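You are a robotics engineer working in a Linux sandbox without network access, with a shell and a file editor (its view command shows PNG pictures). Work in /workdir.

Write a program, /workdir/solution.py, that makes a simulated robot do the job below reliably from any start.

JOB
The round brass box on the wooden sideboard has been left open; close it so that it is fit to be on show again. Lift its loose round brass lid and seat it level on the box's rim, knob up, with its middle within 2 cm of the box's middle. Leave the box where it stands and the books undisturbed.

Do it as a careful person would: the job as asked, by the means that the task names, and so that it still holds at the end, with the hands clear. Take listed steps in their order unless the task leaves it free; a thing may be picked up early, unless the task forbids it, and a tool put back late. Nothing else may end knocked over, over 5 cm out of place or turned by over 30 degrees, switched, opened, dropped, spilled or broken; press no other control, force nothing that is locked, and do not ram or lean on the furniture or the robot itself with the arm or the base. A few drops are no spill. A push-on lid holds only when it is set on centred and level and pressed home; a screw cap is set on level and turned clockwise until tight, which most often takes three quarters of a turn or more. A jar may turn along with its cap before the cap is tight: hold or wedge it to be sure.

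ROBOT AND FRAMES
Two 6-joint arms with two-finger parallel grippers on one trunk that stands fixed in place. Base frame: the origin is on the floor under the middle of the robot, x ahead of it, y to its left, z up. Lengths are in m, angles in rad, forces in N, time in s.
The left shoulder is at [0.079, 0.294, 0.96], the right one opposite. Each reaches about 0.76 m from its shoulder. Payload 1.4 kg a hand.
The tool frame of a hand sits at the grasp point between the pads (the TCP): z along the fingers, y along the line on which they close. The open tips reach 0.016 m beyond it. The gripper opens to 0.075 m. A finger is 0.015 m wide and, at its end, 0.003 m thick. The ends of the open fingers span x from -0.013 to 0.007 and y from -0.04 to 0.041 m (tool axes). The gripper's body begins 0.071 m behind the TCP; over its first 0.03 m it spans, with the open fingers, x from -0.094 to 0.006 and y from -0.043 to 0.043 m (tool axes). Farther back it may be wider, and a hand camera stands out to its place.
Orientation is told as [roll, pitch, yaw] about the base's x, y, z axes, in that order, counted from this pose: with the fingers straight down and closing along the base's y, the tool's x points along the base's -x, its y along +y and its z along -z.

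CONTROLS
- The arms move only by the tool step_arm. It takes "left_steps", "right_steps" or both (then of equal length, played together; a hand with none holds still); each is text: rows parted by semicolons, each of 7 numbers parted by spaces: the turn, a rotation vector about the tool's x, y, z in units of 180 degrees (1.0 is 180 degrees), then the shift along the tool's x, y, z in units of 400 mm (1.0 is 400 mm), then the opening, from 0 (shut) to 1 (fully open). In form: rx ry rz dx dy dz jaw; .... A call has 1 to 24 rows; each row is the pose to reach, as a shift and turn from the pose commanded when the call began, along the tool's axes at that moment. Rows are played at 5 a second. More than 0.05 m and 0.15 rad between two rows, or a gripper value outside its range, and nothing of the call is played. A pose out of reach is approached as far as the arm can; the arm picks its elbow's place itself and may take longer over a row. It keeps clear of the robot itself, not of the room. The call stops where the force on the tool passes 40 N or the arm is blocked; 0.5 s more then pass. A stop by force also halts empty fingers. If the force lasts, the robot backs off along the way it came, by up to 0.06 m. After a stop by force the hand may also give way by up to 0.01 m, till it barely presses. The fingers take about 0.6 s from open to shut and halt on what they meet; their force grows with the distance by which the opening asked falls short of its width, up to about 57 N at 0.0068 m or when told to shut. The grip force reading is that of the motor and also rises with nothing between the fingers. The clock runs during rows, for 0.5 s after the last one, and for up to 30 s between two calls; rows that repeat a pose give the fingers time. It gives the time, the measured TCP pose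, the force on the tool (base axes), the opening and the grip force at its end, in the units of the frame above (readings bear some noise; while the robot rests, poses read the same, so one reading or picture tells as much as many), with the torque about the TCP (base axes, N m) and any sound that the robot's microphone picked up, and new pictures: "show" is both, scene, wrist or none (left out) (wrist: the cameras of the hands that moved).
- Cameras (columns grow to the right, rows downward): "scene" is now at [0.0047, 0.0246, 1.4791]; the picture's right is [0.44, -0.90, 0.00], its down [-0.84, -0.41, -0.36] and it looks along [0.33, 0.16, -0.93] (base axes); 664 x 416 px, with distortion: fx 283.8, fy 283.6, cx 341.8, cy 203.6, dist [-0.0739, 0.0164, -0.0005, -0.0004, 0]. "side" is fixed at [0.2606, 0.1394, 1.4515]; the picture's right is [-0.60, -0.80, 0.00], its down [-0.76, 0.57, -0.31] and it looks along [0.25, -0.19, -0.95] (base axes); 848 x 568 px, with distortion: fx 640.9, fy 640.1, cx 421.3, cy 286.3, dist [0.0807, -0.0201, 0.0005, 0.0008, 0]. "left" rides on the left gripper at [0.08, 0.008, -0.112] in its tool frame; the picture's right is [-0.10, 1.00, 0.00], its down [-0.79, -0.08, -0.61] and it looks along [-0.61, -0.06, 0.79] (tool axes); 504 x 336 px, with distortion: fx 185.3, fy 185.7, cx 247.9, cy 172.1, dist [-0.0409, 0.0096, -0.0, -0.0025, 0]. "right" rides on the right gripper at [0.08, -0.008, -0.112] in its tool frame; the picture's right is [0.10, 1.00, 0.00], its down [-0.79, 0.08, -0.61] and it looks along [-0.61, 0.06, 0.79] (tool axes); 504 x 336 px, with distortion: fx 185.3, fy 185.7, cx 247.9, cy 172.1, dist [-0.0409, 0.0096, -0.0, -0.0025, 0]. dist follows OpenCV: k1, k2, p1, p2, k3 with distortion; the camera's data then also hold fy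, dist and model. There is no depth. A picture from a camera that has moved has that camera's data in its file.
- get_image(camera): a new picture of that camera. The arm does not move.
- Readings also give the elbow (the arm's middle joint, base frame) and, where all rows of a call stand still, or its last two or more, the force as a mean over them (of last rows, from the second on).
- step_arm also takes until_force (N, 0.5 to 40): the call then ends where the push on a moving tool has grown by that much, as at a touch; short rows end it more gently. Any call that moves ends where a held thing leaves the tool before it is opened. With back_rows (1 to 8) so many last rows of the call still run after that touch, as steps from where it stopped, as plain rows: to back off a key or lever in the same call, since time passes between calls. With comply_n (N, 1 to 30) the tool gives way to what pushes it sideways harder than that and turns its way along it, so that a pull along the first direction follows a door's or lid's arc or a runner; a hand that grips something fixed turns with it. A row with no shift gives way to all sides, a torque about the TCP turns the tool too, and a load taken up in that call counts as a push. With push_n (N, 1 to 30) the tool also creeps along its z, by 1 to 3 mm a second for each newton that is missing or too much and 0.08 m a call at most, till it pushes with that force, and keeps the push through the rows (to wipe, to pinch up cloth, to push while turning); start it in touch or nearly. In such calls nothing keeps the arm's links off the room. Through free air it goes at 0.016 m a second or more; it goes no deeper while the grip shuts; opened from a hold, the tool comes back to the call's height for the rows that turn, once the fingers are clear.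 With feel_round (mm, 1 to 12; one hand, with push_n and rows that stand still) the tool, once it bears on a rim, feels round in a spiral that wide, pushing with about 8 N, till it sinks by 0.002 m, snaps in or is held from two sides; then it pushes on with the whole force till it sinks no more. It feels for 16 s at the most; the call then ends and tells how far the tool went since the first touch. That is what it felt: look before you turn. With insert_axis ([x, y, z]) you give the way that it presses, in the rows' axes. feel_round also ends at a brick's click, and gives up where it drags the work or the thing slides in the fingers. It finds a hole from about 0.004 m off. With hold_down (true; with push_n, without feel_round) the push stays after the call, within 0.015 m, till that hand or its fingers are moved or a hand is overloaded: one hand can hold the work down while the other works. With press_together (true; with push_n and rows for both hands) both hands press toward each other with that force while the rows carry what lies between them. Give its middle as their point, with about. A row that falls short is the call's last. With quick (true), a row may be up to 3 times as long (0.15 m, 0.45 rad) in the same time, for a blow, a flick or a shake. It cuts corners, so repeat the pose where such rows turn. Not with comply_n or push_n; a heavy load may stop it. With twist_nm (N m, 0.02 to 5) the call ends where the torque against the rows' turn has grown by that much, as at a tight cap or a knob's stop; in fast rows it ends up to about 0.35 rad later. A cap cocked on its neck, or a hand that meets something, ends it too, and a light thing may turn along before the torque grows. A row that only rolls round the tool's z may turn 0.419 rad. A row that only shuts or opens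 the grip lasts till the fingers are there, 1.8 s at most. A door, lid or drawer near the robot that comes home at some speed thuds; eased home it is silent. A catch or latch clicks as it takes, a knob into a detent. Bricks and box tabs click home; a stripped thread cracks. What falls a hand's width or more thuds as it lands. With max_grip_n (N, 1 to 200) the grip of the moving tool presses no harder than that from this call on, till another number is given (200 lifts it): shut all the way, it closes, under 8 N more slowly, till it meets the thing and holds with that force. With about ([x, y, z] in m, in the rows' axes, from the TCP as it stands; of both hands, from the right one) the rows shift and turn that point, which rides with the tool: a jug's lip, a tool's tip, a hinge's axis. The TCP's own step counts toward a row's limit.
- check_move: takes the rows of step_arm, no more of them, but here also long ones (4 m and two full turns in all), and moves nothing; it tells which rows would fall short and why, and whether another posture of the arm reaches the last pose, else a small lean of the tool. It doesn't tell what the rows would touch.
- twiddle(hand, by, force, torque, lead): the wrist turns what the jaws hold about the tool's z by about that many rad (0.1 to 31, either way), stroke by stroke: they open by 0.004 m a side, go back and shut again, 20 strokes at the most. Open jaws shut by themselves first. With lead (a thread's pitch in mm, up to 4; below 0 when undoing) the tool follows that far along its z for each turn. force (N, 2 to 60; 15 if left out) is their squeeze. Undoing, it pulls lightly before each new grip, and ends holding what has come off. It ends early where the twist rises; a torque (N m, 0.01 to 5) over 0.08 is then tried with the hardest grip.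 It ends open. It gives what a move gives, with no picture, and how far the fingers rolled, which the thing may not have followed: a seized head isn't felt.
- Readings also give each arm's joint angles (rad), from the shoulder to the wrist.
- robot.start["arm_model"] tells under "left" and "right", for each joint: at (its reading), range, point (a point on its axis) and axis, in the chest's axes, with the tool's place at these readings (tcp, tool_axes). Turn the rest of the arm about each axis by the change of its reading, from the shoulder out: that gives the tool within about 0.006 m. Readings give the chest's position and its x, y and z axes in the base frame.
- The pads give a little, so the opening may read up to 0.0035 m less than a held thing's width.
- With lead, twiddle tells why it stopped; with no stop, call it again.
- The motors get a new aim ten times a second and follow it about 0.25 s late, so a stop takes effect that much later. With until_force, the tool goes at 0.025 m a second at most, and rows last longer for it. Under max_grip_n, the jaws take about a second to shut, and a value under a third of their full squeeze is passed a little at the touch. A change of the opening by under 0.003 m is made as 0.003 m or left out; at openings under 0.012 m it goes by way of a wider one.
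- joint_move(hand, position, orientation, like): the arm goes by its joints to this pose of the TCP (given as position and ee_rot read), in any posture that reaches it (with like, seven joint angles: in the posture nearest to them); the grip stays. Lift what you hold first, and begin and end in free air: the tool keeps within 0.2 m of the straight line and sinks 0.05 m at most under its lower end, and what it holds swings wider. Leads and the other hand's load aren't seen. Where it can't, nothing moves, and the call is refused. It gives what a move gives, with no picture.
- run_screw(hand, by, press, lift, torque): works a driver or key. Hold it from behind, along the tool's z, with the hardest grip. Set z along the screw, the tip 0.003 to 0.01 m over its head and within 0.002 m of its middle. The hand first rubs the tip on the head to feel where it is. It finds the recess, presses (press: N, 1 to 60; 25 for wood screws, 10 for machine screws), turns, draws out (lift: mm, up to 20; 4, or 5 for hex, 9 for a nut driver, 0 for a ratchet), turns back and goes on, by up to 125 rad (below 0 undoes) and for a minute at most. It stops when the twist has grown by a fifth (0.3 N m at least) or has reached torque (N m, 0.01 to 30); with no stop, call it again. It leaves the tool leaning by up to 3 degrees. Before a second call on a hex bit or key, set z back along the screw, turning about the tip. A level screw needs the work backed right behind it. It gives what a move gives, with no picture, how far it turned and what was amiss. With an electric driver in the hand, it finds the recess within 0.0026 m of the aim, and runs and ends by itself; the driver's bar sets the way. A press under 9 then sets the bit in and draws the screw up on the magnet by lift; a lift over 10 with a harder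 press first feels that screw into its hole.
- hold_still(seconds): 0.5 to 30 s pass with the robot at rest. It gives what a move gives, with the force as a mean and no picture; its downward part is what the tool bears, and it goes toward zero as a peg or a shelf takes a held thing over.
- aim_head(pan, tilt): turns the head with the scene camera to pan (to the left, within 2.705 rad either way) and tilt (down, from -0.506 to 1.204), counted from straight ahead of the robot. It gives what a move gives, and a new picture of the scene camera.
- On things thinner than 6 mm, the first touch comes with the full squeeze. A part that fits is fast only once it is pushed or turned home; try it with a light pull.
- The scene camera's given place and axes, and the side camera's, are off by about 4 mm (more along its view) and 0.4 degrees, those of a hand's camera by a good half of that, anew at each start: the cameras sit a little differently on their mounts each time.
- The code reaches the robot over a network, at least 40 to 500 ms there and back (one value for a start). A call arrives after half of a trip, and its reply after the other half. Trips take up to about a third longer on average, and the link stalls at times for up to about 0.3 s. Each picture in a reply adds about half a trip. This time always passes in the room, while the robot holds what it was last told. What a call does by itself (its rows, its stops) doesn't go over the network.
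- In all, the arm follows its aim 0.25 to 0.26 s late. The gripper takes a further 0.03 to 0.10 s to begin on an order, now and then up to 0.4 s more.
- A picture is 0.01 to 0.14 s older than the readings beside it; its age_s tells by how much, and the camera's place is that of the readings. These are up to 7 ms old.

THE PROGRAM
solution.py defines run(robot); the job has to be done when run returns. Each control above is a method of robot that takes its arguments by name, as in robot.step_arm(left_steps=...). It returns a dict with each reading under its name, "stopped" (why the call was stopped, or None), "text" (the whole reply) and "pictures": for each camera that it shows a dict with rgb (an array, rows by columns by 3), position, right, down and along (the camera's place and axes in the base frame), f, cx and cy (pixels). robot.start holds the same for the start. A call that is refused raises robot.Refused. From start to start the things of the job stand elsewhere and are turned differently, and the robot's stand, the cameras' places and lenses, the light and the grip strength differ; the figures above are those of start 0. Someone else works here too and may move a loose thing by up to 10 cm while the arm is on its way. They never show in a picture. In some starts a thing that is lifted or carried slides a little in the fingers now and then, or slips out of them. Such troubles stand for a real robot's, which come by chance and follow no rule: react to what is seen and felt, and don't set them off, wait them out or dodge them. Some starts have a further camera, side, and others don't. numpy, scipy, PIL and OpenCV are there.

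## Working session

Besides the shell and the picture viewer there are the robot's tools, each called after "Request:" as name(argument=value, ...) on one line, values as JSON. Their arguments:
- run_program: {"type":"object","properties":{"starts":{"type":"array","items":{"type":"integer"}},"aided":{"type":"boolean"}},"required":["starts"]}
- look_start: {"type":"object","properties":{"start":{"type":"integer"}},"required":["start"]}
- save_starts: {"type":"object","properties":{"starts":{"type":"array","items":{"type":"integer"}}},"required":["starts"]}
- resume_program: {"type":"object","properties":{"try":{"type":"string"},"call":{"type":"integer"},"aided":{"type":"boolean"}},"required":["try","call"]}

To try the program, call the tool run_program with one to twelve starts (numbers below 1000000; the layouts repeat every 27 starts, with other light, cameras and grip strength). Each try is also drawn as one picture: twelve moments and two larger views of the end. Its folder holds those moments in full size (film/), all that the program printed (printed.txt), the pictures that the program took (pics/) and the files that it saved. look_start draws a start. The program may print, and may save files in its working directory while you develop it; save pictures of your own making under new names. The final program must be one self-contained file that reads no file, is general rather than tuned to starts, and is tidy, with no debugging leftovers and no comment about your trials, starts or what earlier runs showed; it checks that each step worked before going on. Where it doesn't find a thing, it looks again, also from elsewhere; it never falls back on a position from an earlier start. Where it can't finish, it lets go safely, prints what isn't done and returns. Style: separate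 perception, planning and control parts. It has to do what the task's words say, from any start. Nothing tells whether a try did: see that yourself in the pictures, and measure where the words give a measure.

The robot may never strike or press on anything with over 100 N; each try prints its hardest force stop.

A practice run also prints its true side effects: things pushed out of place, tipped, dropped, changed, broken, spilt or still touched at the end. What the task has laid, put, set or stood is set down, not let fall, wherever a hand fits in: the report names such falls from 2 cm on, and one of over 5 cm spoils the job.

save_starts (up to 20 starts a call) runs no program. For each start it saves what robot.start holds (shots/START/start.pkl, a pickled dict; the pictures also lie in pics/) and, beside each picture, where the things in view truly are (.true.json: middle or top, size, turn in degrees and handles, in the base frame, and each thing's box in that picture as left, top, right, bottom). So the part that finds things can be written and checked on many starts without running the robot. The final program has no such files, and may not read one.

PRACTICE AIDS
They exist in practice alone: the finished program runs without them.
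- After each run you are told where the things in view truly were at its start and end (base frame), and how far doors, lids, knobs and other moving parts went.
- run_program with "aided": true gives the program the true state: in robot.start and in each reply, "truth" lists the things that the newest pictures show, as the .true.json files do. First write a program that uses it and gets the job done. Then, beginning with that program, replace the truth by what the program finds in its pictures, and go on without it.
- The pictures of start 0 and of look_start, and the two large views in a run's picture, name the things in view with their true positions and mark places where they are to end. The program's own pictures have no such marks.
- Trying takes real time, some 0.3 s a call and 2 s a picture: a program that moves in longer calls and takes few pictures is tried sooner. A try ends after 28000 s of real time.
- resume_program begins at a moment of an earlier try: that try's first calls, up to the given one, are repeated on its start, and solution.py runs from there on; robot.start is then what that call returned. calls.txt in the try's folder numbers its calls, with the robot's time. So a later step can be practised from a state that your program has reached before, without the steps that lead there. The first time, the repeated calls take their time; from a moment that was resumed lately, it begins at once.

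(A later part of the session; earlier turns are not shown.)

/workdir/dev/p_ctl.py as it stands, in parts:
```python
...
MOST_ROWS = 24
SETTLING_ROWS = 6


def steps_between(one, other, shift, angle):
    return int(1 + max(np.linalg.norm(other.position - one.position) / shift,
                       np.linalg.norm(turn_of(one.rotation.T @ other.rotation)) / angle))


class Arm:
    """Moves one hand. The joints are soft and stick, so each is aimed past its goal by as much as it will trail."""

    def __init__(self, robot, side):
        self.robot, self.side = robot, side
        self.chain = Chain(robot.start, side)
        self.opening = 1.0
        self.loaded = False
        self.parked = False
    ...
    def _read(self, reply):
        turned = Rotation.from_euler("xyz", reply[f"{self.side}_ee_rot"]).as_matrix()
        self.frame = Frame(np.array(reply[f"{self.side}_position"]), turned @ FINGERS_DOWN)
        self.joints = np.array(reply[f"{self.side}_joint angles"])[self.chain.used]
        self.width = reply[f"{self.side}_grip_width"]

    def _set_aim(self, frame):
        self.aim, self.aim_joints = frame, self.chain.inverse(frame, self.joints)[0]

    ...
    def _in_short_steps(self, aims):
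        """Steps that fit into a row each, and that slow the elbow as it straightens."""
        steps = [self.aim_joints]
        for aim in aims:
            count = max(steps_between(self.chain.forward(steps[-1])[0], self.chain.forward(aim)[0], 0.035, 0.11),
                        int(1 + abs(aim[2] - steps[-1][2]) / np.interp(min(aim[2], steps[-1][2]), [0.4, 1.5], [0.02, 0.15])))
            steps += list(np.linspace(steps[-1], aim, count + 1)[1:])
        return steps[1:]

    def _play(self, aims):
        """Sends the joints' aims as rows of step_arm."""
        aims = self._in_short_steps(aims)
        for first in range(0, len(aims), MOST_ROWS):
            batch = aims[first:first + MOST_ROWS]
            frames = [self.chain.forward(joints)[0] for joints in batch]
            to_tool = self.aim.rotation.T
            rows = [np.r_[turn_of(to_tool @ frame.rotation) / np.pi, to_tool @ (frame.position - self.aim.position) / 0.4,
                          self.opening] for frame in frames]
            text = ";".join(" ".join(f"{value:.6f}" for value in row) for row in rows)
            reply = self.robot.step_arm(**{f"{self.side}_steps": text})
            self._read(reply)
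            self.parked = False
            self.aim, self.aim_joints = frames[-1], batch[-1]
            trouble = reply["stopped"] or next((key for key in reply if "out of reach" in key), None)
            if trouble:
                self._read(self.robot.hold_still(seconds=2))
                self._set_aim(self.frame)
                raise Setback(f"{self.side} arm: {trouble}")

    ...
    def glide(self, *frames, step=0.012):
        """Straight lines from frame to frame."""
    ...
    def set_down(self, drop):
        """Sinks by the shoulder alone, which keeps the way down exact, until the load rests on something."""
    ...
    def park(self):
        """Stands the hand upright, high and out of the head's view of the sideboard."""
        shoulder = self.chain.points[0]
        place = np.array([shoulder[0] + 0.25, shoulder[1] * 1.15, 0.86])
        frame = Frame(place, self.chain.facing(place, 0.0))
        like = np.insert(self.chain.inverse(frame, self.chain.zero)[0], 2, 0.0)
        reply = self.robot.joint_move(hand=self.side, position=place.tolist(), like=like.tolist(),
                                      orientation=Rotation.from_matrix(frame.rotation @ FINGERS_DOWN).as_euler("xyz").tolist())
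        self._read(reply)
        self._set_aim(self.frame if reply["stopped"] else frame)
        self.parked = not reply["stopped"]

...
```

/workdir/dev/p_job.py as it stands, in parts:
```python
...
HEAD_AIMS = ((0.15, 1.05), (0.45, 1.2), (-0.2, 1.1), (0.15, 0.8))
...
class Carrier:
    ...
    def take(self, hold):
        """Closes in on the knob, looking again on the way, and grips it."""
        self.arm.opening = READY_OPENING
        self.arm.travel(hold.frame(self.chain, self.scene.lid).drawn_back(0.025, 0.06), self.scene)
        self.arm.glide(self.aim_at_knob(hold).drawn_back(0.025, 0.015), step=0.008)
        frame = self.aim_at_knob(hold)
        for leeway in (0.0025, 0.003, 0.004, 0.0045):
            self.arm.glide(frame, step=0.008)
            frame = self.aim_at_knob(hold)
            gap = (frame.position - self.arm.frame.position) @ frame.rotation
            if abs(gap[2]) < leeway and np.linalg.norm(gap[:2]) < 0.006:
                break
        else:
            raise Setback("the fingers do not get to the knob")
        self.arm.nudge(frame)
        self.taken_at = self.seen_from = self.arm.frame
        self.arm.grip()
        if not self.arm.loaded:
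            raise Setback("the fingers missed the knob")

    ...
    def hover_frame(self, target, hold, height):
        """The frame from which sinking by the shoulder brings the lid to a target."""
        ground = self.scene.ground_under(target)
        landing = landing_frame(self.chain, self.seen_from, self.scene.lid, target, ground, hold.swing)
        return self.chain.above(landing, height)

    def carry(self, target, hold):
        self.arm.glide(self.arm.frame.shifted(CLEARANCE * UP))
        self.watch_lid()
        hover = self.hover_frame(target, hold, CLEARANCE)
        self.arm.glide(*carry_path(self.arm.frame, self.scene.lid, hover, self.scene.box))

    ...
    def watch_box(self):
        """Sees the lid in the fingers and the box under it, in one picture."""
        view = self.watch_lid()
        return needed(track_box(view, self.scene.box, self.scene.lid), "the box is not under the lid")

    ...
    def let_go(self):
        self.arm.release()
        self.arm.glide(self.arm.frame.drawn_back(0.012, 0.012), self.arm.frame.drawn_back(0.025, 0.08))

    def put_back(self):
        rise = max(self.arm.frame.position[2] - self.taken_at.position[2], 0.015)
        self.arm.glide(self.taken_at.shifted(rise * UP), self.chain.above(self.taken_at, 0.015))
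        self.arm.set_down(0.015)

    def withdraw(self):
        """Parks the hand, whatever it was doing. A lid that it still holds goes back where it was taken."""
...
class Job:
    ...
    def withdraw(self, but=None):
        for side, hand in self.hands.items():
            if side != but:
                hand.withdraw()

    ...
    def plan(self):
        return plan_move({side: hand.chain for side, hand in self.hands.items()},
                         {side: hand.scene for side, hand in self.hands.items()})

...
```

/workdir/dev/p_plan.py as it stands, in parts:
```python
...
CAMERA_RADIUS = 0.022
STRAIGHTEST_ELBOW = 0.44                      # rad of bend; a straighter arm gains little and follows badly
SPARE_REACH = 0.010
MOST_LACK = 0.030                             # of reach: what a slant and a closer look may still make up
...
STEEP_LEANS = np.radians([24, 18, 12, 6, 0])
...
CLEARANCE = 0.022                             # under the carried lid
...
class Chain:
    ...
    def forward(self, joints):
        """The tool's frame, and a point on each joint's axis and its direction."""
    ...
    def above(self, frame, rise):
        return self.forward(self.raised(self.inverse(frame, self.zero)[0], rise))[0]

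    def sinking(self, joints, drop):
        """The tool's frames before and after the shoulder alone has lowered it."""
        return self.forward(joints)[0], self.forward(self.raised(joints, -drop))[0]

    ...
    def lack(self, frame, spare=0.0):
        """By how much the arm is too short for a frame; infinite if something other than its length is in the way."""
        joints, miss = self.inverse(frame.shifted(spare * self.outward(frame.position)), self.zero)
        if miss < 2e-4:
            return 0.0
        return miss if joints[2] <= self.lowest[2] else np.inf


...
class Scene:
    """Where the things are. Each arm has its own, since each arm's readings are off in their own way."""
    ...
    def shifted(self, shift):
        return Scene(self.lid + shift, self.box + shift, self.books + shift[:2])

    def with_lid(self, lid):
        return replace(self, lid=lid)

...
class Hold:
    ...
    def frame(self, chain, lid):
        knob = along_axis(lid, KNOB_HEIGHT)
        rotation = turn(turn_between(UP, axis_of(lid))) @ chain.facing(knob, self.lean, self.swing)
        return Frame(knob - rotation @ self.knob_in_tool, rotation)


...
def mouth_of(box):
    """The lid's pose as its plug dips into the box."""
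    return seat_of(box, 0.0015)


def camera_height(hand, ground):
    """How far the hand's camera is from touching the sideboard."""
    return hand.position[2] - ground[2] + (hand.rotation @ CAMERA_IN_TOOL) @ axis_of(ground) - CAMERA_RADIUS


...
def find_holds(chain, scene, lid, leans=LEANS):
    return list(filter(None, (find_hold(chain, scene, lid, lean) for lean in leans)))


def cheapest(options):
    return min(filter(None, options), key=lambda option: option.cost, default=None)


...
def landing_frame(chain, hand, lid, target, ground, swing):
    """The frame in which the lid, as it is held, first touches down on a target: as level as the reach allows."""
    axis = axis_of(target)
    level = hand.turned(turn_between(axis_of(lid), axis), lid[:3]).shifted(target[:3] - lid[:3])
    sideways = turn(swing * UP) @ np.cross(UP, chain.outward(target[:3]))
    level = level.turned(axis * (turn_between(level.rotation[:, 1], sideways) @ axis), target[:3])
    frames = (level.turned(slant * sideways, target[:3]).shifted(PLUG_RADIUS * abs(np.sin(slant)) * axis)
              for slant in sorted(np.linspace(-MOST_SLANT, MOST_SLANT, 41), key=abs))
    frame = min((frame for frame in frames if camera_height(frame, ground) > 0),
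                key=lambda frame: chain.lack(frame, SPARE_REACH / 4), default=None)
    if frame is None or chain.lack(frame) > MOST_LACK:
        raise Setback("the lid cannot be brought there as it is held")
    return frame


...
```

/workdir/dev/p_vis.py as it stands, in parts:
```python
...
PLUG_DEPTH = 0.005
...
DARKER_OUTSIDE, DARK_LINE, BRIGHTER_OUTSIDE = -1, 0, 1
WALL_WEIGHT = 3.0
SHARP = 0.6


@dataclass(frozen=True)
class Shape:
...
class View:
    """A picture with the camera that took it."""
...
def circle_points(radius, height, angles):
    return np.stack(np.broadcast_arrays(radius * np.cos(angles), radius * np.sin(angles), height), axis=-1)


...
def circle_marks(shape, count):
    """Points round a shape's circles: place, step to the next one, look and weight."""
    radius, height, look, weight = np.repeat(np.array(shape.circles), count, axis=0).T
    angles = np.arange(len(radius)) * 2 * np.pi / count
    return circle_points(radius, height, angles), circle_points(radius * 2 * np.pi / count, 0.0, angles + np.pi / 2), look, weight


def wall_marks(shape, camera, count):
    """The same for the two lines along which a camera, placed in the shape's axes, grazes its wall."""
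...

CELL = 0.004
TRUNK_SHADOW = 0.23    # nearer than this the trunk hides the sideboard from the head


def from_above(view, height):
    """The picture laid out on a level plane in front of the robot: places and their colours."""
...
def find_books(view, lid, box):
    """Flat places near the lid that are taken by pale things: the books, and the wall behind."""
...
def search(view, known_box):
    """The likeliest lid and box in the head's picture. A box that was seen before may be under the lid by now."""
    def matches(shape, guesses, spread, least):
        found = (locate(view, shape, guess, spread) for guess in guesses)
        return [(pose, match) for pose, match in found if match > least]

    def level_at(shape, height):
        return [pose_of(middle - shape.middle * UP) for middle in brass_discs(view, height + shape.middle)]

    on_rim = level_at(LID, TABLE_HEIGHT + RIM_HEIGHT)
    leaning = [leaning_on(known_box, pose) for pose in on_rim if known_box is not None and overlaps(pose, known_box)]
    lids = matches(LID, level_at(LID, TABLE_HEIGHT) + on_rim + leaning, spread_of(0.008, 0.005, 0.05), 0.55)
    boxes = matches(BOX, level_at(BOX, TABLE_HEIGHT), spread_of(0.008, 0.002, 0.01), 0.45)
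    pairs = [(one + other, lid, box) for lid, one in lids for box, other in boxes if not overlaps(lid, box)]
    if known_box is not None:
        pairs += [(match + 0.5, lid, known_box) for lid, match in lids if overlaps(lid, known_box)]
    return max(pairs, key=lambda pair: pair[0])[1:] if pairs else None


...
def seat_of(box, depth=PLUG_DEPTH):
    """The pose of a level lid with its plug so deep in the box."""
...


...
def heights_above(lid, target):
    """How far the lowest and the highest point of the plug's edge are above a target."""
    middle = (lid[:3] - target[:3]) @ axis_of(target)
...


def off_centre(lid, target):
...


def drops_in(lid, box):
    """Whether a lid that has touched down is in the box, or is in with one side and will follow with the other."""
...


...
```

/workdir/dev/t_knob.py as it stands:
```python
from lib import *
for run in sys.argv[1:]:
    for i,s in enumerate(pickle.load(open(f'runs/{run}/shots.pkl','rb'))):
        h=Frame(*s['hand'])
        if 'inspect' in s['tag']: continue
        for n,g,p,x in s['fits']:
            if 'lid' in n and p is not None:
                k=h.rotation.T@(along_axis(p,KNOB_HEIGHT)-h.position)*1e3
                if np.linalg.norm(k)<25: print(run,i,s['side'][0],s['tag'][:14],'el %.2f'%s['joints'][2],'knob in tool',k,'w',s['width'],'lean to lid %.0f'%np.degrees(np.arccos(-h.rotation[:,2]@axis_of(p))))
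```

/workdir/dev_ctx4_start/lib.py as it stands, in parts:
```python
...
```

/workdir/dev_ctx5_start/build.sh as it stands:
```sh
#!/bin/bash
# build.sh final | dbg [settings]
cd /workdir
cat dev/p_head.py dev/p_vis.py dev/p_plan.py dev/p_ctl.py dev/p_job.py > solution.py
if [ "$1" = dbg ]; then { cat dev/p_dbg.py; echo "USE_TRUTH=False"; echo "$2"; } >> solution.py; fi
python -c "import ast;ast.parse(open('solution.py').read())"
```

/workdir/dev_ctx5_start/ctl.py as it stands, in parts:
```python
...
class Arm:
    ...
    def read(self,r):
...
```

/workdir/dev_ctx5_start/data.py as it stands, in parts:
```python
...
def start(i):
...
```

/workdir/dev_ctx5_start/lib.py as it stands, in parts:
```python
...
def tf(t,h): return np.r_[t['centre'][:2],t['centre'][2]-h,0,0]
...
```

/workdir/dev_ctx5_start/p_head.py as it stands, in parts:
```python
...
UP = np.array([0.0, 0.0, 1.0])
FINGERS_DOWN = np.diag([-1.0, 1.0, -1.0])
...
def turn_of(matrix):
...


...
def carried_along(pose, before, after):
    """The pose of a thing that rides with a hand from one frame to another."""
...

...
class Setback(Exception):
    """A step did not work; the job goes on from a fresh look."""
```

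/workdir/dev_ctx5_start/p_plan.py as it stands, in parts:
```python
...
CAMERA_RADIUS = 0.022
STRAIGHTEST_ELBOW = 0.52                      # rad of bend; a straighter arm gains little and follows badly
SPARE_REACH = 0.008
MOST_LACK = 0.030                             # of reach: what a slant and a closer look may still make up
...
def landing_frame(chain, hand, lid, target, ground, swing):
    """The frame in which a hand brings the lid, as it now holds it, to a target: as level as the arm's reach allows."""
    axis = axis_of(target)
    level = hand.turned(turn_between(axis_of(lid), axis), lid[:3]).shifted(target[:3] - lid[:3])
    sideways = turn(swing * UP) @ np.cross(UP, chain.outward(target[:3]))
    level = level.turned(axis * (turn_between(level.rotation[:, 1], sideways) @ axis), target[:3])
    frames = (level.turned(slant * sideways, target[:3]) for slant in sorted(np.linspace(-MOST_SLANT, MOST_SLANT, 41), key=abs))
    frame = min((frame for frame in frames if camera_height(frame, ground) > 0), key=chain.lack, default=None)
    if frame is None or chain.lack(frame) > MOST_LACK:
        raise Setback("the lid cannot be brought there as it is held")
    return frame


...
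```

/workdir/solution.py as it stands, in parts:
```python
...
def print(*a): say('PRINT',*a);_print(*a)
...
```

Request:
resume_program(try="022_start33", call=62, aided=true)

```text
start 33: the program ran to its end; ended at 170 s after 28 calls; force stops 0; side effects: none; picture: runs/029_start33/film.png
truly, at the start (base frame, m): brass lid middle [0.649, 0.155, 0.58], turned -137.0 degrees; round brass box middle [0.711, -0.078, 0.582], turned 131.0 degrees; Paper book middle [0.315, 0.385, 0.626], turned -48.0 degrees; Quiet Rooms book middle [0.351, 0.378, 0.601], turned -39.0 degrees; Ferns book middle [0.312, 0.409, 0.651], turned -43.0 degrees; Stone book middle [0.365, 0.378, 0.574], turned -45.0 degrees; far top sideboard drawer middle [0.437, 0.284, 0.426], slid to 0.0 (shut 0.0, open 0.3)
truly, at the end (base frame, m): brass lid middle [0.713, -0.076, 0.62], turned -154.0 degrees; round brass box middle [0.711, -0.078, 0.582], turned 131.0 degrees; Ferns book middle [0.312, 0.409, 0.651], turned -43.0 degrees; Paper book middle [0.315, 0.385, 0.626], turned -48.0 degrees; Quiet Rooms book middle [0.351, 0.378, 0.601], turned -39.0 degrees; Stone book middle [0.365, 0.378, 0.574], turned -45.0 degrees
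truly, parts that move: far top sideboard drawer slides from 0 (shut) to 300 (open) mm: 0 at the start, 0 to 0 on the way, 0 at the end; near top sideboard drawer slides from 0 (shut) to 300 (open) mm: 0 at the start, 0 to 0 on the way, 0 at the end; near middle sideboard drawer slides from 0 (shut) to 300 (open) mm: 0 at the start, 0 to 0 on the way, 0 at the end
Setback: the fingers do not get to the knob.
The box is closed.
```

```bash
cd /workdir; python dev/lg.py 029_start33 m; python dev/t_knob.py 029_start33
```

```text
SURVEY lid [709.9 -67.3 605 ] [-0.2 -1.3] box [710.2 -69.8 560.1] true lid [713 -76 602.5] 2
PLAN right take 62/0/0 leave 62/0/0 lid [705.3 -84.5 589.8] box [705.6 -87 544.9]
    r t120 n26 [1 2 -1] dq [497 892 -726 -829 -7 -5] eq [2 6 -7 1 -7 -9] el 1.35 w 0.075
    r t122 n3 [-2.4 -1.3 -4 ] dq [-2 -6 8 -2 7 9] eq [-3 4 10 -11 -2 -2] el 1.37 w 0.075
#0 inspect L38.0/1.37 T[2 2 3] t2 | lid m0.80 s[1.6 0.5] dg[7.5 2.2 -3.8] e[-0.2 -6.3 -16.5] | box m0.61 s[3.2 1.8] dg[1.3 0.7 -0.3] e[-4.1 -8.3 -14.9] REL [3.7 2.8 1.5] slant [-1.6 -1.3]
PLAN right take 64/0/0 leave 64/0/0 lid [712.8 -82.3 586 ] box [706.9 -86.3 544.6]
    r t127 n9 [-1.3 0.5 -0.9] dq [6 257 -192 -491 1 3] eq [1 -2 5 0 4 6] el 1.19 w 0.0529
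#1 aim_at_knob/take L62.0/1.19 T[2 2 3] t2 | lid m0.77 s[1.3 -0.2] dg[1.8 8.1 0.2]
    r t131 n6 [-1 -0 -1.1] dq [6 170 -157 -25 -11 2] eq [1 -1 3 1 4 -2] el 1.03 w 0.0529
#2 aim_at_knob/take L62.6/1.03 T[2 2 3] t2 | lid m0.66 s[1.8 -0.2] dg[1.9 1 1 ]
    r t135 n5 [2 -0.7 1 ] dq [-1 252 -465 216 -5 4] eq [-1 13 -27 9 0 3] el 0.54 w 0.0529
#3 aim_at_knob/take L62.7/0.54 T[2 2 3] t2 | lid m0.68 s[1.9 -0.3] dg[4.5 1 0 ]
    r t138 n1 [-5.3 0.3 -9.9] dq [0 45 -99 62 -1 -2] eq [0 15 -5 9 -2 0] el 0.43 w 0.0529
#4 aim_at_knob/take L61.2/0.43 T[2 2 0] t0 | lid m0.42 s[-1.4 -5.2] dg[2.3 2.1 4.8]
    r t142 n2 [3.3 -0.5 9.8] dq [-14 -62 166 -207 -35 53] eq [0 -27 26 -11 1 0] el 0.63 w 0.0529
#5 aim_at_knob/take L67.9/0.63 T[2 2 0] t0 | lid m0.75 s[3 0.7] dg[-2.2 -3.8 -7 ]
    r t145 n3 [-2 -1.2 -4.9] dq [14 68 -187 235 42 -61] eq [-2 12 -7 -1 0 5] el 0.43 w 0.0529
#6 aim_at_knob/take L60.9/0.43 T[2 2 0] t0 | lid m0.69 s[3.3 1.4] dg[3.8 3.8 -1.9]
PRINT Setback: the fingers do not get to the knob.
    r t150 n4 [0.4 0.7 -1.8] dq [1 -397 468 -71 1 -1] eq [1 6 1 -16 -1 -1] el 0.90 w 0.0529
SURVEY lid [708 -67.4 604.3] [1.4 -0.4] box [710.2 -69.8 560.1] true lid [713 -76 599.5] 0
PLAN right take 62/0/0 leave 62/0/0 lid [703.4 -84.6 589.1] box [705.6 -87 544.9]
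    r t163 n26 [1 0.5 5.7] dq [495 888 -733 -834 -7 -7] eq [-1 -12 0 10 -7 -5] el 1.36 w 0.0529
    r t165 n3 [1.2 0.2 3.7] dq [1 12 0 -10 7 5] eq [-1 -7 0 3 -4 0] el 1.36 w 0.0529
#7 inspect L38.2/1.36 T[2 2 0] t0 | lid m0.78 s[3.1 1.7] dg[6.9 5 -5.9] e[-2.7 -3.6 -16.3] | box m0.66 s[3.2 1.8] dg[-0.7 3.7 -0.3] e[-6.1 -5.3 -14.9] REL [3.1 2.4 -1.3] slant [-0.1 -0.1]
    r t168 n1 [0.2 0.2 -0.1] dq [-1 -1 1 1 -3 -1] eq [1 1 -1 -1 2 1] el 1.36 w 0.0529
PRINT The box is closed.

029_start33 3 r aim_at_knob/ta el 0.54 knob in tool [-3.   0.2 12. ] w 0.0529 lean to lid 64
029_start33 4 r aim_at_knob/ta el 0.43 knob in tool [-17.6  -0.6   6.8] w 0.0529 lean to lid 58
029_start33 5 r aim_at_knob/ta el 0.63 knob in tool [14.6 -0.7 12.3] w 0.0529 lean to lid 71
029_start33 6 r aim_at_knob/ta el 0.43 knob in tool [-9.4  3.4 16.4] w 0.0529 lean to lid 64
```

```bash
cd /workdir; python - <<'E'
def sub(f,a,b):
    s=open(f).read();assert s.count(a)==1,(f,a,s.count(a));open(f,'w').write(s.replace(a,b))
V,P,J,C='dev/p_vis.py','dev/p_plan.py','dev/p_job.py','dev/p_ctl.py'
sub(P,"STRAIGHTEST_ELBOW = 0.44","STRAIGHTEST_ELBOW = 0.52")
sub(P,"SPARE_REACH = 0.010","SPARE_REACH = 0.008")
sub(P,"    frame = min((frame for frame in frames if camera_height(frame, ground) > 0),\n                key=lambda frame: chain.lack(frame, SPARE_REACH / 4), default=None)\n","    frame = min((frame for frame in frames if camera_height(frame, ground) > 0), key=chain.lack, default=None)\n")
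sub(C,"[0.4, 1.5], [0.02, 0.15]","[0.5, 1.5], [0.03, 0.15]")
sub(J,"(0.0025, 0.003, 0.004, 0.0045)","(0.0025, 0.004, 0.005, 0.005)")
E
dev/build.sh dbg "MOST_ROUNDS=2
_init=Job.__init__
def init(s,r):
    _init(s,r);s.box=np.array([.7102,-.0698,.5601,0,0]);s.hands['right'].bias=np.array([-.0046,-.0172,-.0152,.056,.031])
Job.__init__=init"
```

```text
(no output)
```

Request:
resume_program(try="022_start33", call=62, aided=true)

```text
start 33: the program ran to its end; ended at 184 s after 38 calls; force stops 0; side effects: none; picture: runs/030_start33/film.png
truly, at the start (base frame, m): brass lid middle [0.649, 0.155, 0.58], turned -137.0 degrees; round brass box middle [0.711, -0.078, 0.582], turned 131.0 degrees; Paper book middle [0.315, 0.385, 0.626], turned -48.0 degrees; Quiet Rooms book middle [0.351, 0.378, 0.601], turned -39.0 degrees; Ferns book middle [0.312, 0.409, 0.651], turned -43.0 degrees; Stone book middle [0.365, 0.378, 0.574], turned -45.0 degrees; far top sideboard drawer middle [0.437, 0.284, 0.426], slid to 0.0 (shut 0.0, open 0.3)
truly, at the end (base frame, m): brass lid middle [0.709, -0.077, 0.62], turned -154.0 degrees; round brass box middle [0.711, -0.078, 0.582], turned 131.0 degrees; Ferns book middle [0.312, 0.409, 0.651], turned -43.0 degrees; Paper book middle [0.315, 0.385, 0.626], turned -48.0 degrees; Quiet Rooms book middle [0.351, 0.378, 0.601], turned -39.0 degrees; Stone book middle [0.365, 0.378, 0.574], turned -45.0 degrees
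truly, parts that move: far top sideboard drawer slides from 0 (shut) to 300 (open) mm: 0 at the start, 0 to 0 on the way, 0 at the end; near top sideboard drawer slides from 0 (shut) to 300 (open) mm: 0 at the start, 0 to 0 on the way, 0 at the end; near middle sideboard drawer slides from 0 (shut) to 300 (open) mm: 0 at the start, 0 to 0 on the way, 0 at the end
The box is closed.
```

```bash
cd /workdir; python dev/lg.py 030_start33 m; python dev/t_knob.py 030_start33
```

```text
SURVEY lid [709.9 -67.3 605 ] [-0.2 -1.3] box [710.2 -69.8 560.1] true lid [713 -76 602.5] 2
PLAN right take 62/0/0 leave 62/0/1 lid [705.3 -84.5 589.8] box [705.6 -87 544.9]
    r t120 n26 [-0.8 1.4 -1 ] dq [497 892 -726 -829 -7 -5] eq [0 0 6 -6 -9 -5] el 1.37 w 0.075
    r t122 n3 [1.4 0.2 0.2] dq [0 0 -5 6 9 5] eq [-1 4 -9 3 -4 0] el 1.35 w 0.075
#0 inspect L38.1/1.35 T[2 2 3] t2 | lid m0.80 s[1.7 0.6] dg[6.1 4.3 -4.2] e[-1.6 -4.2 -16.9] | box m0.62 s[3.2 1.8] dg[-0.2 2.9 -0.4] e[-5.6 -6.1 -15 ] REL [3.8 2.7 1.2] slant [-1.5 -1.2]
PLAN right take 64/0/0 leave 64/0/0 lid [711.4 -80.2 585.6] box [705.4 -84.1 544.5]
    r t128 n9 [-3.1 0.3 -3.4] dq [7 256 -171 -505 3 0] eq [1 -1 7 6 3 7] el 1.19 w 0.0529
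#1 aim_at_knob/take L61.5/1.19 T[2 2 3] t2 | lid m0.71 s[1.4 -0.2] dg[3.2 6 0.7]
    r t131 n6 [0 0.6 -0.5] dq [3 169 -162 -30 -10 2] eq [1 2 -2 0 1 1] el 1.02 w 0.0529
#2 aim_at_knob/take L62.8/1.02 T[2 2 3] t2 | lid m0.68 s[1.8 -0.2] dg[1.8 0.6 0.6]
    r t136 n5 [1.4 -0.6 1.8] dq [-1 250 -458 215 -2 0] eq [-1 1 -3 -5 2 6] el 0.56 w 0.0529
#3 aim_at_knob/take L62.8/0.56 T[2 2 3] t2 | lid m0.69 s[1.9 -0.3] dg[4.5 0.6 0.5]
    r t138 n1 [-1.1 -0.9 -3.2] dq [-1 18 -44 33 -3 -3] eq [-1 12 -17 12 1 -3] el 0.50 w 0.0529
#4 aim_at_knob/take L62.0/0.50 T[2 2 3] t2 | lid m0.65 s[2.2 -0.1] dg[2.1 -0.8 -1 ]
    r t140 n1 [-1.8 0.6 -3.5] dq [-1 0 0 -14 0 0] eq [1 7 -6 7 0 0] el 0.50 w 0.0529
    r t142 n1 [-1.9 -0.5 -2.3] dq [0 0 0 -19 0 0] eq [-1 -6 20 -10 0 -1] el 0.52 w 0.0529
    r t144 n1 [-1.4 0.1 -1.6] dq [0 0 0 -8 0 0] eq [0 -3 7 4 0 0] el 0.52 w 0.0529
    r t149 n2 [-0.6 -0.9 -1.5] dq [0 -123 169 -46 0 0] eq [-2 2 8 -17 -3 1] el 0.71 w 0.02
#5 watch_lid/carry/seat L63.7/0.71 T[5 2 22] t2 | lid m0.71 s[1.3 -0.4] dg[1 0.2 -0.2]
    r t154 n13 [-1.3 1.3 -0 ] dq [3 -49 86 -28 19 -19] eq [2 -7 6 11 -2 -1] el 0.80 w 0.02
#6 watch_lid/watch_box/seat L62.6/0.80 T[0 -3 24] t1 | lid m0.77 s[2.2 1.7] dg[-0.1 0.2 -0.3] | box m0.65 s[3.3 1 ] dg[8 8.5 1.6] REL [1.5 -3 23.8] slant [-1.1 0.7]
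    r t157 n3 [0.6 0.7 2.1] dq [1 77 -130 48 -9 14] eq [1 -5 -1 9 0 -1] el 0.67 w 0.02
#7 watch_lid/watch_box/seat L62.8/0.67 T[5 3 20] t1 | lid m0.72 s[2.4 0.7] dg[0.4 0.1 -0.2] | box m0.63 s[3.2 0.9] dg[9.5 9.7 1.7] REL [5.8 2.6 18.4] slant [-0.8 -0.2]
    r t160 n1 [-0.1 0.2 1.2] dq [-1 13 -16 -2 -1 2] eq [1 -6 4 6 1 0] el 0.66 w 0.02
#8 watch_lid/watch_box/seat L62.9/0.66 T[5 3 19] t1 | lid m0.70 s[2.3 0.6] dg[-0.1 -0.1 -0.3] | box m0.64 s[3.3 0.9] dg[9.8 9 1.2] REL [6.3 2.8 18.2] slant [-1 -0.3]
    r t163 n7 [0.9 -0.1 0.9] dq [0 28 0 0 0 0] eq [0 2 -7 3 2 5] el 0.65 w 0.02
    r t166 n2 [3.8 -0.1 6.8] dq [0 6 7 -3 -2 -5] eq [0 -10 3 -9 0 -2] el 0.66 w 0.02
    r t168 n2 [6.7 -0 10.4] dq [0 17 -3 9 0 2] eq [0 -8 -10 -6 0 0] el 0.65 w 0.02
#9 watch_lid/watch_box/seat L61.7/0.65 T[-2 1 1] t0 | lid m0.80 s[3.2 0.9] dg[0.1 -0.4 0.7] | box m0.87 s[3.3 1 ] dg[10.1 8.4 0.6] REL [-2.2 0.3 0.5] slant [-0.1 -0.2]
TOUCH True [0.1 0.6 2.3]
    r t175 n9 [2 -0.7 1.4] dq [0 -440 553 -113 -1 0] eq [-2 3 -3 -13 -2 1] el 1.20 w 0.0522
    r t178 n9 [1.3 -2 0.8] dq [-5 -200 160 465 5 -3] eq [-2 -2 5 -13 5 -3] el 1.36 w 0.0522
#10 inspect L38.5/1.36 T[-2 1 0] t0 | lid m0.81 s[3 1.7] dg[-0.1 -1.3 -0.4] e[-1.5 -7.2 -15.4] | box m0.85 s[3.2 1.8] dg[1.5 -2.1 0.1] e[-4.1 -8.2 -14.9] REL [-1.6 0.8 -0.4] slant [-0.2 -0 ]
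    r t182 n1 [-1.4 1.3 -1.2] dq [2 -2 1 1 2 0] eq [2 2 -2 8 0 1] el 1.36 w 0.0522
PRINT The box is closed.

030_start33 3 r aim_at_knob/ta el 0.56 knob in tool [-2.9 -0.8 12.4] w 0.0529 lean to lid 65
030_start33 4 r aim_at_knob/ta el 0.50 knob in tool [-6.3 -0.6 12.9] w 0.0529 lean to lid 64
030_start33 5 r watch_lid/carr el 0.71 knob in tool [-4.6  0.  13.3] w 0.02 lean to lid 65
030_start33 6 r watch_lid/watc el 0.80 knob in tool [-4.4  0.3 13.6] w 0.02 lean to lid 65
030_start33 7 r watch_lid/watc el 0.67 knob in tool [-4.5  0.3 14.1] w 0.02 lean to lid 65
030_start33 8 r watch_lid/watc el 0.66 knob in tool [-4.2  0.2 14.1] w 0.02 lean to lid 65
030_start33 9 r watch_lid/watc el 0.65 knob in tool [-4.7 -0.2 13.6] w 0.02 lean to lid 65
```

```bash
cd /workdir; dev/build.sh final; awk 'length>120{print FILENAME":"FNR": "$0}' dev/p_head.py dev/p_vis.py dev/p_plan.py dev/p_ctl.py dev/p_job.py; python - <<'E'
import ast,re,collections
s=open('solution.py').read();t=ast.parse(s)
names=[n.name for n in ast.walk(t) if isinstance(n,(ast.FunctionDef,ast.ClassDef))]+[x.id for n in t.body if isinstance(n,ast.Assign) for x in ast.walk(n.targets[0]) if isinstance(x,ast.Name)]
for n in names:
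    if len(re.findall(r'\b'+n+r'\b',s))<2: print('unused',n)
print(len(s.split('\n')))
E
cat dev/p_job.py
```

```text
dev/p_vis.py:122:     return circle_points(radius, height, angles), circle_points(radius * 2 * np.pi / count, 0.0, angles + np.pi / 2), look, weight
dev/p_vis.py:132:     return circle_points(radius, heights, angles), steps, np.full(2 * count, DARKER_OUTSIDE), np.full(2 * count, WALL_WEIGHT)
dev/p_vis.py:140:         points, steps, look, weight = map(np.concatenate, zip(circle_marks(shape, count), wall_marks(shape, camera, count // 20)))
dev/p_vis.py:160:         """How strongly the picture shows each point's kind of edge at these pixels: in grey levels, and as a contrast."""
dev/p_vis.py:172:         return np.where(line, (inner + outer) / 2 - core, step), np.where(line, (darker - core) / (core + 30), step / (darker + 30))
dev/p_plan.py:199:     take = cheapest(find_holds(chain, scene, scene.lid)) or next(iter(find_holds(chain, scene, scene.lid, STEEP_LEANS)), None)
dev/p_ctl.py:46:                         int(1 + abs(aim[2] - steps[-1][2]) / np.interp(min(aim[2], steps[-1][2]), [0.5, 1.5], [0.03, 0.15])))
dev/p_ctl.py:57:             rows = [np.r_[turn_of(to_tool @ frame.rotation) / np.pi, to_tool @ (frame.position - self.aim.position) / 0.4,
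dev/p_ctl.py:151:                                       orientation=Rotation.from_matrix(frame.rotation @ FINGERS_DOWN).as_euler("xyz").tolist())
1087
# ----------------------------------------------------------------------------- the job

HEAD_AIMS = ((0.15, 1.05), (0.45, 1.2), (-0.2, 1.1), (0.15, 0.8))
MOST_ROUNDS = 12


def needed(finding, complaint):
    if finding is None:
        raise Setback(complaint)
    return finding


class Carrier:
    """What one hand does with the lid, guided by its own camera."""

    def __init__(self, arm):
        self.arm, self.chain = arm, arm.chain
        self.scene = None
        self.bias = np.zeros(5)    # by how much this hand sees things elsewhere than the head does
        self.taken_at = None
        self.seen_from = None

    def adopt(self, scene):
        self.scene = scene.shifted(self.bias)

    def correct(self, shift):
        self.scene, self.bias = self.scene.shifted(shift), self.bias + shift

    def look_down_on(self, pose):
        self.arm.travel(lookout(self.chain, pose), self.scene)
        return self.arm.look()

    def inspect(self):
        """Sees for itself where box and lid are. Tells whether the box is closed."""
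        view = self.look_down_on(self.scene.box)
        if overlaps(self.scene.lid, self.scene.box):
            lid = needed(find_near(view, LID, self.scene.lid), "the lid is not on the box")
            if not self.bias.any():
                self.correct(lid - self.scene.lid)
            box = needed(find_under(view, self.scene.box, lid), "the box is not under the lid")
        else:
            box = needed(find_near(view, BOX, self.scene.box), "the box is not where it was seen")
            self.correct(box - self.scene.box)
            view = self.look_down_on(self.scene.lid)
            lid = needed(find_near(view, LID, self.scene.lid), "the lid is not where it was seen")
        self.scene = Scene(lid, box, self.scene.books)
        return sits_home(lid, box)

    def aim_at_knob(self, hold):
        """The frame for gripping, by a fresh look."""
        lid = track_lid(self.arm.look(), self.scene.lid)
        if lid is None or flat_distance(lid, self.scene.lid) > 0.025:
            raise Setback("the lid has moved")
        self.scene = self.scene.with_lid(lid)
        return hold.frame(self.chain, lid)

    def take(self, hold):
        """Closes in on the knob, looking again on the way, and grips it."""
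        self.arm.opening = READY_OPENING
        self.arm.travel(hold.frame(self.chain, self.scene.lid).drawn_back(0.025, 0.06), self.scene)
        self.arm.glide(self.aim_at_knob(hold).drawn_back(0.025, 0.015), step=0.008)
        frame = self.aim_at_knob(hold)
        for leeway in (0.0025, 0.004, 0.005, 0.005):
            self.arm.glide(frame, step=0.008)
            frame = self.aim_at_knob(hold)
            gap = (frame.position - self.arm.frame.position) @ frame.rotation
            if abs(gap[2]) < leeway and np.linalg.norm(gap[:2]) < 0.006:
                break
        else:
            raise Setback("the fingers do not get to the knob")
        self.arm.nudge(frame)
        self.taken_at = self.seen_from = self.arm.frame
        self.arm.grip()
        if not self.arm.loaded:
            raise Setback("the fingers missed the knob")

    def watch_lid(self):
        """Sees how the lid hangs in the fingers now."""
        view = self.arm.look()
        expected = carried_along(self.scene.lid, self.seen_from, self.arm.frame)
        lid = needed(track_lid(view, expected) if self.arm.has_knob() else None, "the lid has slipped")
        self.scene, self.seen_from = self.scene.with_lid(lid), self.arm.frame
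        return view

    def hover_frame(self, target, hold, height):
        """The frame from which sinking by the shoulder brings the lid to a target."""
        ground = self.scene.ground_under(target)
        landing = landing_frame(self.chain, self.seen_from, self.scene.lid, target, ground, hold.swing)
        return self.chain.above(landing, height)

    def carry(self, target, hold):
        self.arm.glide(self.arm.frame.shifted(CLEARANCE * UP))
        self.watch_lid()
        hover = self.hover_frame(target, hold, CLEARANCE)
        self.arm.glide(*carry_path(self.arm.frame, self.scene.lid, hover, self.scene.box))

    def put_aside(self, spot, hold):
        self.carry(spot, hold)
        self.watch_lid()
        self.arm.set_down(min(heights_above(self.scene.lid, spot)))
        self.let_go()

    def watch_box(self):
        """Sees the lid in the fingers and the box under it, in one picture."""
        view = self.watch_lid()
        return needed(track_box(view, self.scene.box, self.scene.lid), "the box is not under the lid")

    def seat(self, hold):
        """Centres the lid over the box by sight, lowers it, and lets go if it has gone in."""
        self.carry(mouth_of(self.scene.box), hold)
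        for attempt in range(10):
            mouth = mouth_of(self.watch_box())
            gap = min(heights_above(self.scene.lid, mouth))
            entering = carried_along(self.scene.lid, *self.chain.sinking(self.arm.joints, gap))
            if attempt and off_centre(entering, mouth) < 0.001 + 0.0003 * attempt:
                self.arm.set_down(gap + PLUG_DEPTH)
                box = self.watch_box()
                if drops_in(self.scene.lid, box):
                    self.scene = self.scene.with_lid(seat_of(self.scene.box))
                    return self.let_go()
            self.arm.glide(self.hover_frame(mouth, hold, 0.012), step=0.005)
        raise Setback("the lid does not go into the box")

    def let_go(self):
        self.arm.release()
        self.arm.glide(self.arm.frame.drawn_back(0.012, 0.012), self.arm.frame.drawn_back(0.025, 0.08))

    def put_back(self):
        rise = max(self.arm.frame.position[2] - self.taken_at.position[2], 0.015)
        self.arm.glide(self.taken_at.shifted(rise * UP), self.chain.above(self.taken_at, 0.015))
        self.arm.set_down(0.015)

    def withdraw(self):
        """Parks the hand, whatever it was doing. A lid that it still holds goes back where it was taken."""
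        if self.arm.parked:
            return
        if self.arm.loaded and self.arm.has_knob():
            self.put_back()
        if self.arm.opening < READY_OPENING:
            self.let_go()
        if self.scene:
            self.arm.glide(overhead(self.arm.frame, self.scene), step=0.025)
        self.arm.park()


class Job:
    def __init__(self, robot):
        self.robot = robot
        self.hands = {side: Carrier(Arm(robot, side)) for side in ("left", "right")}
        self.box = None

    def withdraw(self, but=None):
        for side, hand in self.hands.items():
            if side != but:
                hand.withdraw()

    def survey(self):
        """Finds lid, box and books with the head, the hands out of the way."""
        self.withdraw()
        for pan, tilt in HEAD_AIMS:
            view = View(self.robot.aim_head(pan=pan, tilt=tilt)["pictures"]["scene"])
            found = search(view, self.box)
            if found:
                lid, self.box = found
                return Scene(lid, self.box, find_books(view, lid, self.box))
        raise Setback("the lid or the box is not to be seen")

    def plan(self):
        return plan_move({side: hand.chain for side, hand in self.hands.items()},
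                         {side: hand.scene for side, hand in self.hands.items()})

    def work_a_round(self):
        """Looks, plans and carries the lid once. Tells whether the box is closed then."""
        scene = self.survey()
        for hand in self.hands.values():
            hand.adopt(scene)
        unseen = list(self.hands)
        move = self.plan()
        while unseen and (move is None or move.side in unseen):
            side = unseen.pop(unseen.index(move.side) if move else 0)
            self.withdraw(but=side)
            if self.hands[side].inspect():
                return True
            move = self.plan()
        hand = self.hands[needed(move, "no hand can both take the lid and bring it to the box").side]
        self.withdraw(but=move.side)
        hand.take(move.take)
        if move.spot is not None:
            hand.put_aside(move.spot, move.leave)
            return False
        hand.seat(move.leave)
        return hand.inspect()

    def attempt(self, step):
        try:
            return step()
        except (Setback, self.robot.Refused) as trouble:
            print(f"Setback: {trouble}.")
            return False

    def run(self):
        closed = any(self.attempt(self.work_a_round) for _ in range(MOST_ROUNDS))
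        self.attempt(self.withdraw)
        return closed


def run(robot):
    if Job(robot).run():
        print("The box is closed.")
    else:
        print("Not done: the lid is not seated on the box.")
```

```bash
cd /workdir; python - <<'E'
def sub(f,a,b):
    s=open(f).read();assert s.count(a)==1,(f,a,s.count(a));open(f,'w').write(s.replace(a,b))
def between(f,a,b,new):
    s=open(f).read();i=s.index(a);j=s.index(b,i);open(f,'w').write(s[:i]+new+s[j:])
V,P,J,C='dev/p_vis.py','dev/p_plan.py','dev/p_job.py','dev/p_ctl.py'
sub(V,"    return circle_points(radius, height, angles), circle_points(radius * 2 * np.pi / count, 0.0, angles + np.pi / 2), look, weight\n",
"    steps = circle_points(radius * 2 * np.pi / count, 0.0, angles + np.pi / 2)\n    return circle_points(radius, height, angles), steps, look, weight\n")
sub(V,"    return circle_points(radius, heights, angles), steps, np.full(2 * count, DARKER_OUTSIDE), np.full(2 * count, WALL_WEIGHT)\n",
"    look, weight = np.full(2 * count, DARKER_OUTSIDE), np.full(2 * count, WALL_WEIGHT)\n    return circle_points(radius, heights, angles), steps, look, weight\n")
sub(V,"        points, steps, look, weight = map(np.concatenate, zip(circle_marks(shape, count), wall_marks(shape, camera, count // 20)))\n",
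"        marks = circle_marks(shape, count), wall_marks(shape, camera, count // 20)\n        points, steps, look, weight = map(np.concatenate, zip(*marks))\n")
sub(V,"How strongly the picture shows each point's kind of edge at these pixels: in grey levels, and as a contrast.","How strongly these pixels show each point's kind of edge: in grey levels, and as a contrast.")
sub(V,"        return np.where(line, (inner + outer) / 2 - core, step), np.where(line, (darker - core) / (core + 30), step / (darker + 30))\n",
"        return (np.where(line, (inner + outer) / 2 - core, step),\n                np.where(line, (darker - core) / (core + 30), step / (darker + 30)))\n")
sub(V,'''CELL = 0.004
TRUNK_SHADOW = 0.23    # nearer than this the trunk hides the sideboard from the head


''','')
sub(V,'''WALL_WEIGHT = 3.0
SHARP = 0.6
''','''WALL_WEIGHT = 3.0
SHARP = 0.6            # px of blur for the finest edges
CELL = 0.004           # of a picture laid out on a level plane
TRUNK_SHADOW = 0.23    # nearer than this the trunk hides the sideboard from the head
''')
sub(V,"The likeliest lid and box in the head's picture. A box","The likeliest lid and box in a wide view. A box")
sub(P,"    take = cheapest(find_holds(chain, scene, scene.lid)) or next(iter(find_holds(chain, scene, scene.lid, STEEP_LEANS)), None)\n",
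"    take = cheapest(find_holds(chain, scene, scene.lid) or find_holds(chain, scene, scene.lid, STEEP_LEANS)[:1])\n")
between(C,"            count = max(steps_between(self.chain","            steps += list",'''            elbow_step = np.interp(min(aim[2], steps[-1][2]), [0.5, 1.5], [0.03, 0.15])
            count = max(steps_between(self.chain.forward(steps[-1])[0], self.chain.forward(aim)[0], 0.035, 0.11),
                        int(1 + abs(aim[2] - steps[-1][2]) / elbow_step))
''')
between(C,"            to_tool = self.aim.rotation.T\n","            reply = self.robot.step_arm",'''            text = ";".join(row_text(self.aim, frame, self.opening) for frame in frames)
''')
sub(C,"class Arm:",'''def row_text(origin, frame, opening):
    """A row of step_arm that leads from the pose last commanded to a frame."""
    to_tool = origin.rotation.T
    row = np.r_[turn_of(to_tool @ frame.rotation) / np.pi, to_tool @ (frame.position - origin.position) / 0.4, opening]
    return " ".join(f"{value:.6f}" for value in row)


class Arm:''')
between(C,"        reply = self.robot.joint_move(","        self._read(reply)\n        self._set_aim(self.frame if",'''        angles = Rotation.from_matrix(frame.rotation @ FINGERS_DOWN).as_euler("xyz")
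        reply = self.robot.joint_move(hand=self.side, position=place.tolist(), orientation=angles.tolist(),
                                      like=like.tolist())
''')
sub(C,"SETTLING_ROWS = 6\n","SETTLING_ROWS = 6                                         # after a move the hand goes on swaying for a while\n")
between(J,"    def seat(self, hold):","    def let_go(self):",'''    def centre(self, hold):
        """Corrects by sight until sinking will bring the lid into the box. Tells how far it has to sink."""
        mouth = mouth_of(self.watch_box())
        for leeway in np.linspace(0.0013, 0.0037, 9):
            self.arm.glide(self.hover_frame(mouth, hold, 0.012), step=0.005)
            mouth = mouth_of(self.watch_box())
            gap = min(heights_above(self.scene.lid, mouth))
            entering = carried_along(self.scene.lid, *self.chain.sinking(self.arm.joints, gap))
            if off_centre(entering, mouth) < leeway:
                return gap + PLUG_DEPTH
        raise Setback("the lid does not come over the box's middle")

    def is_seen_to_miss(self):
        """Whether the lid has come down on the rim. A picture that doesn't tell leaves that to the last inspection."""
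        try:
            box = self.watch_box()
        except Setback:
            return False
        return not drops_in(self.scene.lid, box)

    def seat(self, hold):
        self.carry(mouth_of(self.scene.box), hold)
        for _ in range(3):
            self.arm.set_down(self.centre(hold))
            if not self.is_seen_to_miss():
                break
        self.scene = self.scene.with_lid(seat_of(self.scene.box))
        self.let_go()

''')
between(J,"    def put_back(self):","    def withdraw(self):",'''    def put_back(self):
        lifted = self.arm.frame.shifted(CLEARANCE * UP)
        rise = max(lifted.position[2] - self.taken_at.position[2], CLEARANCE)
        self.arm.glide(lifted, self.taken_at.shifted(rise * UP), self.chain.above(self.taken_at, CLEARANCE))
        self.arm.set_down(CLEARANCE)

''')
between(J,"    def survey(self):","    def plan(self):",'''    def wide_views(self):
        """Pictures of the sideboard: by the head, turned this way and that, then by each of the other cameras."""
        for pan, tilt in HEAD_AIMS:
            yield View(self.robot.aim_head(pan=pan, tilt=tilt)["pictures"]["scene"])
        for camera in ("side", "left", "right"):
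            if camera in self.robot.start["pictures"]:
                yield View(self.robot.get_image(camera=camera)["pictures"][camera])

    def survey(self):
        """Finds lid, box and books, the hands out of the way."""
        self.withdraw()
        for view in self.wide_views():
            found = search(view, self.box)
            if found:
                lid, self.box = found
                return Scene(lid, self.box, find_books(view, lid, self.box))
        raise Setback("the lid or the box is not to be seen")

''')
E
dev/build.sh dbg "MOST_ROUNDS=5"; awk 'length>120{print FILENAME":"FNR": "$0}' dev/p_head.py dev/p_vis.py dev/p_plan.py dev/p_ctl.py dev/p_job.py
cat > dev/t_other.py <<'E'
from lib import *
import json
for st in range(0,27,2):
    s=pickle.load(open(f'shots/{st}/start.pkl','rb'));T={t['name']:t for t in json.load(open(f'shots/{st}/pics/000_scene.true.json'))['things']};o=[]
    for cam in s['pictures']:
        v=View(s['pictures'][cam]);f=search(v,None)
        if f is None: o.append(cam+' -');continue
        b=find_books(v,*f)
        o.append(cam+' lid %s box %s n%d'%(((f[0]-tf(T['brass lid'],.0205))[:3]*1e3).astype(int),((f[1]-tf(T['round brass box'],.0225))[:3]*1e3).astype(int),len(b)))
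    print(st,' | '.join(o))
E
python dev/t_other.py
```

```text
0 scene lid [-5 -2  0] box [-4 -2  1] n1926 | right lid [3 7 4] box [-3  0  0] n1836 | left - | side lid [ 4 -2 -1] box [ 4 -2  1] n2296
2 scene lid [ 0  1 -2] box [-3  0  0] n1644 | right lid [ 0 -3 -7] box [5 1 1] n1532 | left - | side lid [-9  0  0] box [-7 -1  1] n1343
4 scene - | right lid [ 0 28 10] box [ 4 24  4] n1601 | left lid [11  0  2] box [ 1 -7  3] n1666 | side lid [-1  3 -3] box [-1  1  0] n1566
6 scene lid [2 2 0] box [5 3 0] n2588 | right - | left - | side lid [1 1 0] box [2 1 0] n1647
8 scene lid [ 2 -5  2] box [ 5 -5  1] n2424 | right - | left - | side lid [ 3  3 -2] box [4 2 0] n3040
10 scene lid [-1  8  3] box [0 7 1] n2555 | right - | left - | side lid [ 0 -1  0] box [-1 -1  1] n2603
12 scene lid [6 6 1] box [7 5 0] n1769 | right lid [-4 15 10] box [-7  9  0] n1373 | left lid [-18  -2  -6] box [-34  -1   0] n2382 | side lid [ 2  5 -2] box [1 4 0] n2464
14 scene lid [ 6 -3  0] box [ 8 -3  0] n3190 | right - | left - | side lid [ 6  0 -6] box [ 6  1 -2] n1407
16 scene lid [10  0  0] box [11  0  0] n2297 | right lid [-11  12   2] box [-7 13 -1] n1704 | left - | side lid [ 1 -2 -2] box [ 2 -2  0] n1793
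18 scene lid [9 9 3] box [13 10  0] n2994 | right lid [10 -3 -5] box [ -1 -10  -3] n1612 | left - | side lid [-5 -2 -4] box [-4 -2 -2] n1517
20 scene lid [2 6 2] box [3 4 1] n1710 | right - | left - | side lid [2 1 0] box [3 1 2] n2454
22 scene lid [-3  3  1] box [-3  1  0] n2414 | right lid [ 14 -27  -1] box [  0 -28  -1] n2106 | left lid [-4  0 -6] box [-1  2  0] n2170 | side lid [ 7  2 -4] box [6 2 0] n1232
24 scene lid [-11   2   0] box [-11   1   0] n2093 | right - | left - | side lid [-3  0  0] box [-2 -1  2] n316
26 scene lid [-1  0 -1] box [-1  0  0] n2992 | right lid [ 1 -3  0] box [ 2 -5  1] n1767 | left lid [  0 -10   3] box [-20 -17   0] n3346 | side lid [ 2 -1  3] box [ 3 -1  3] n1090
```

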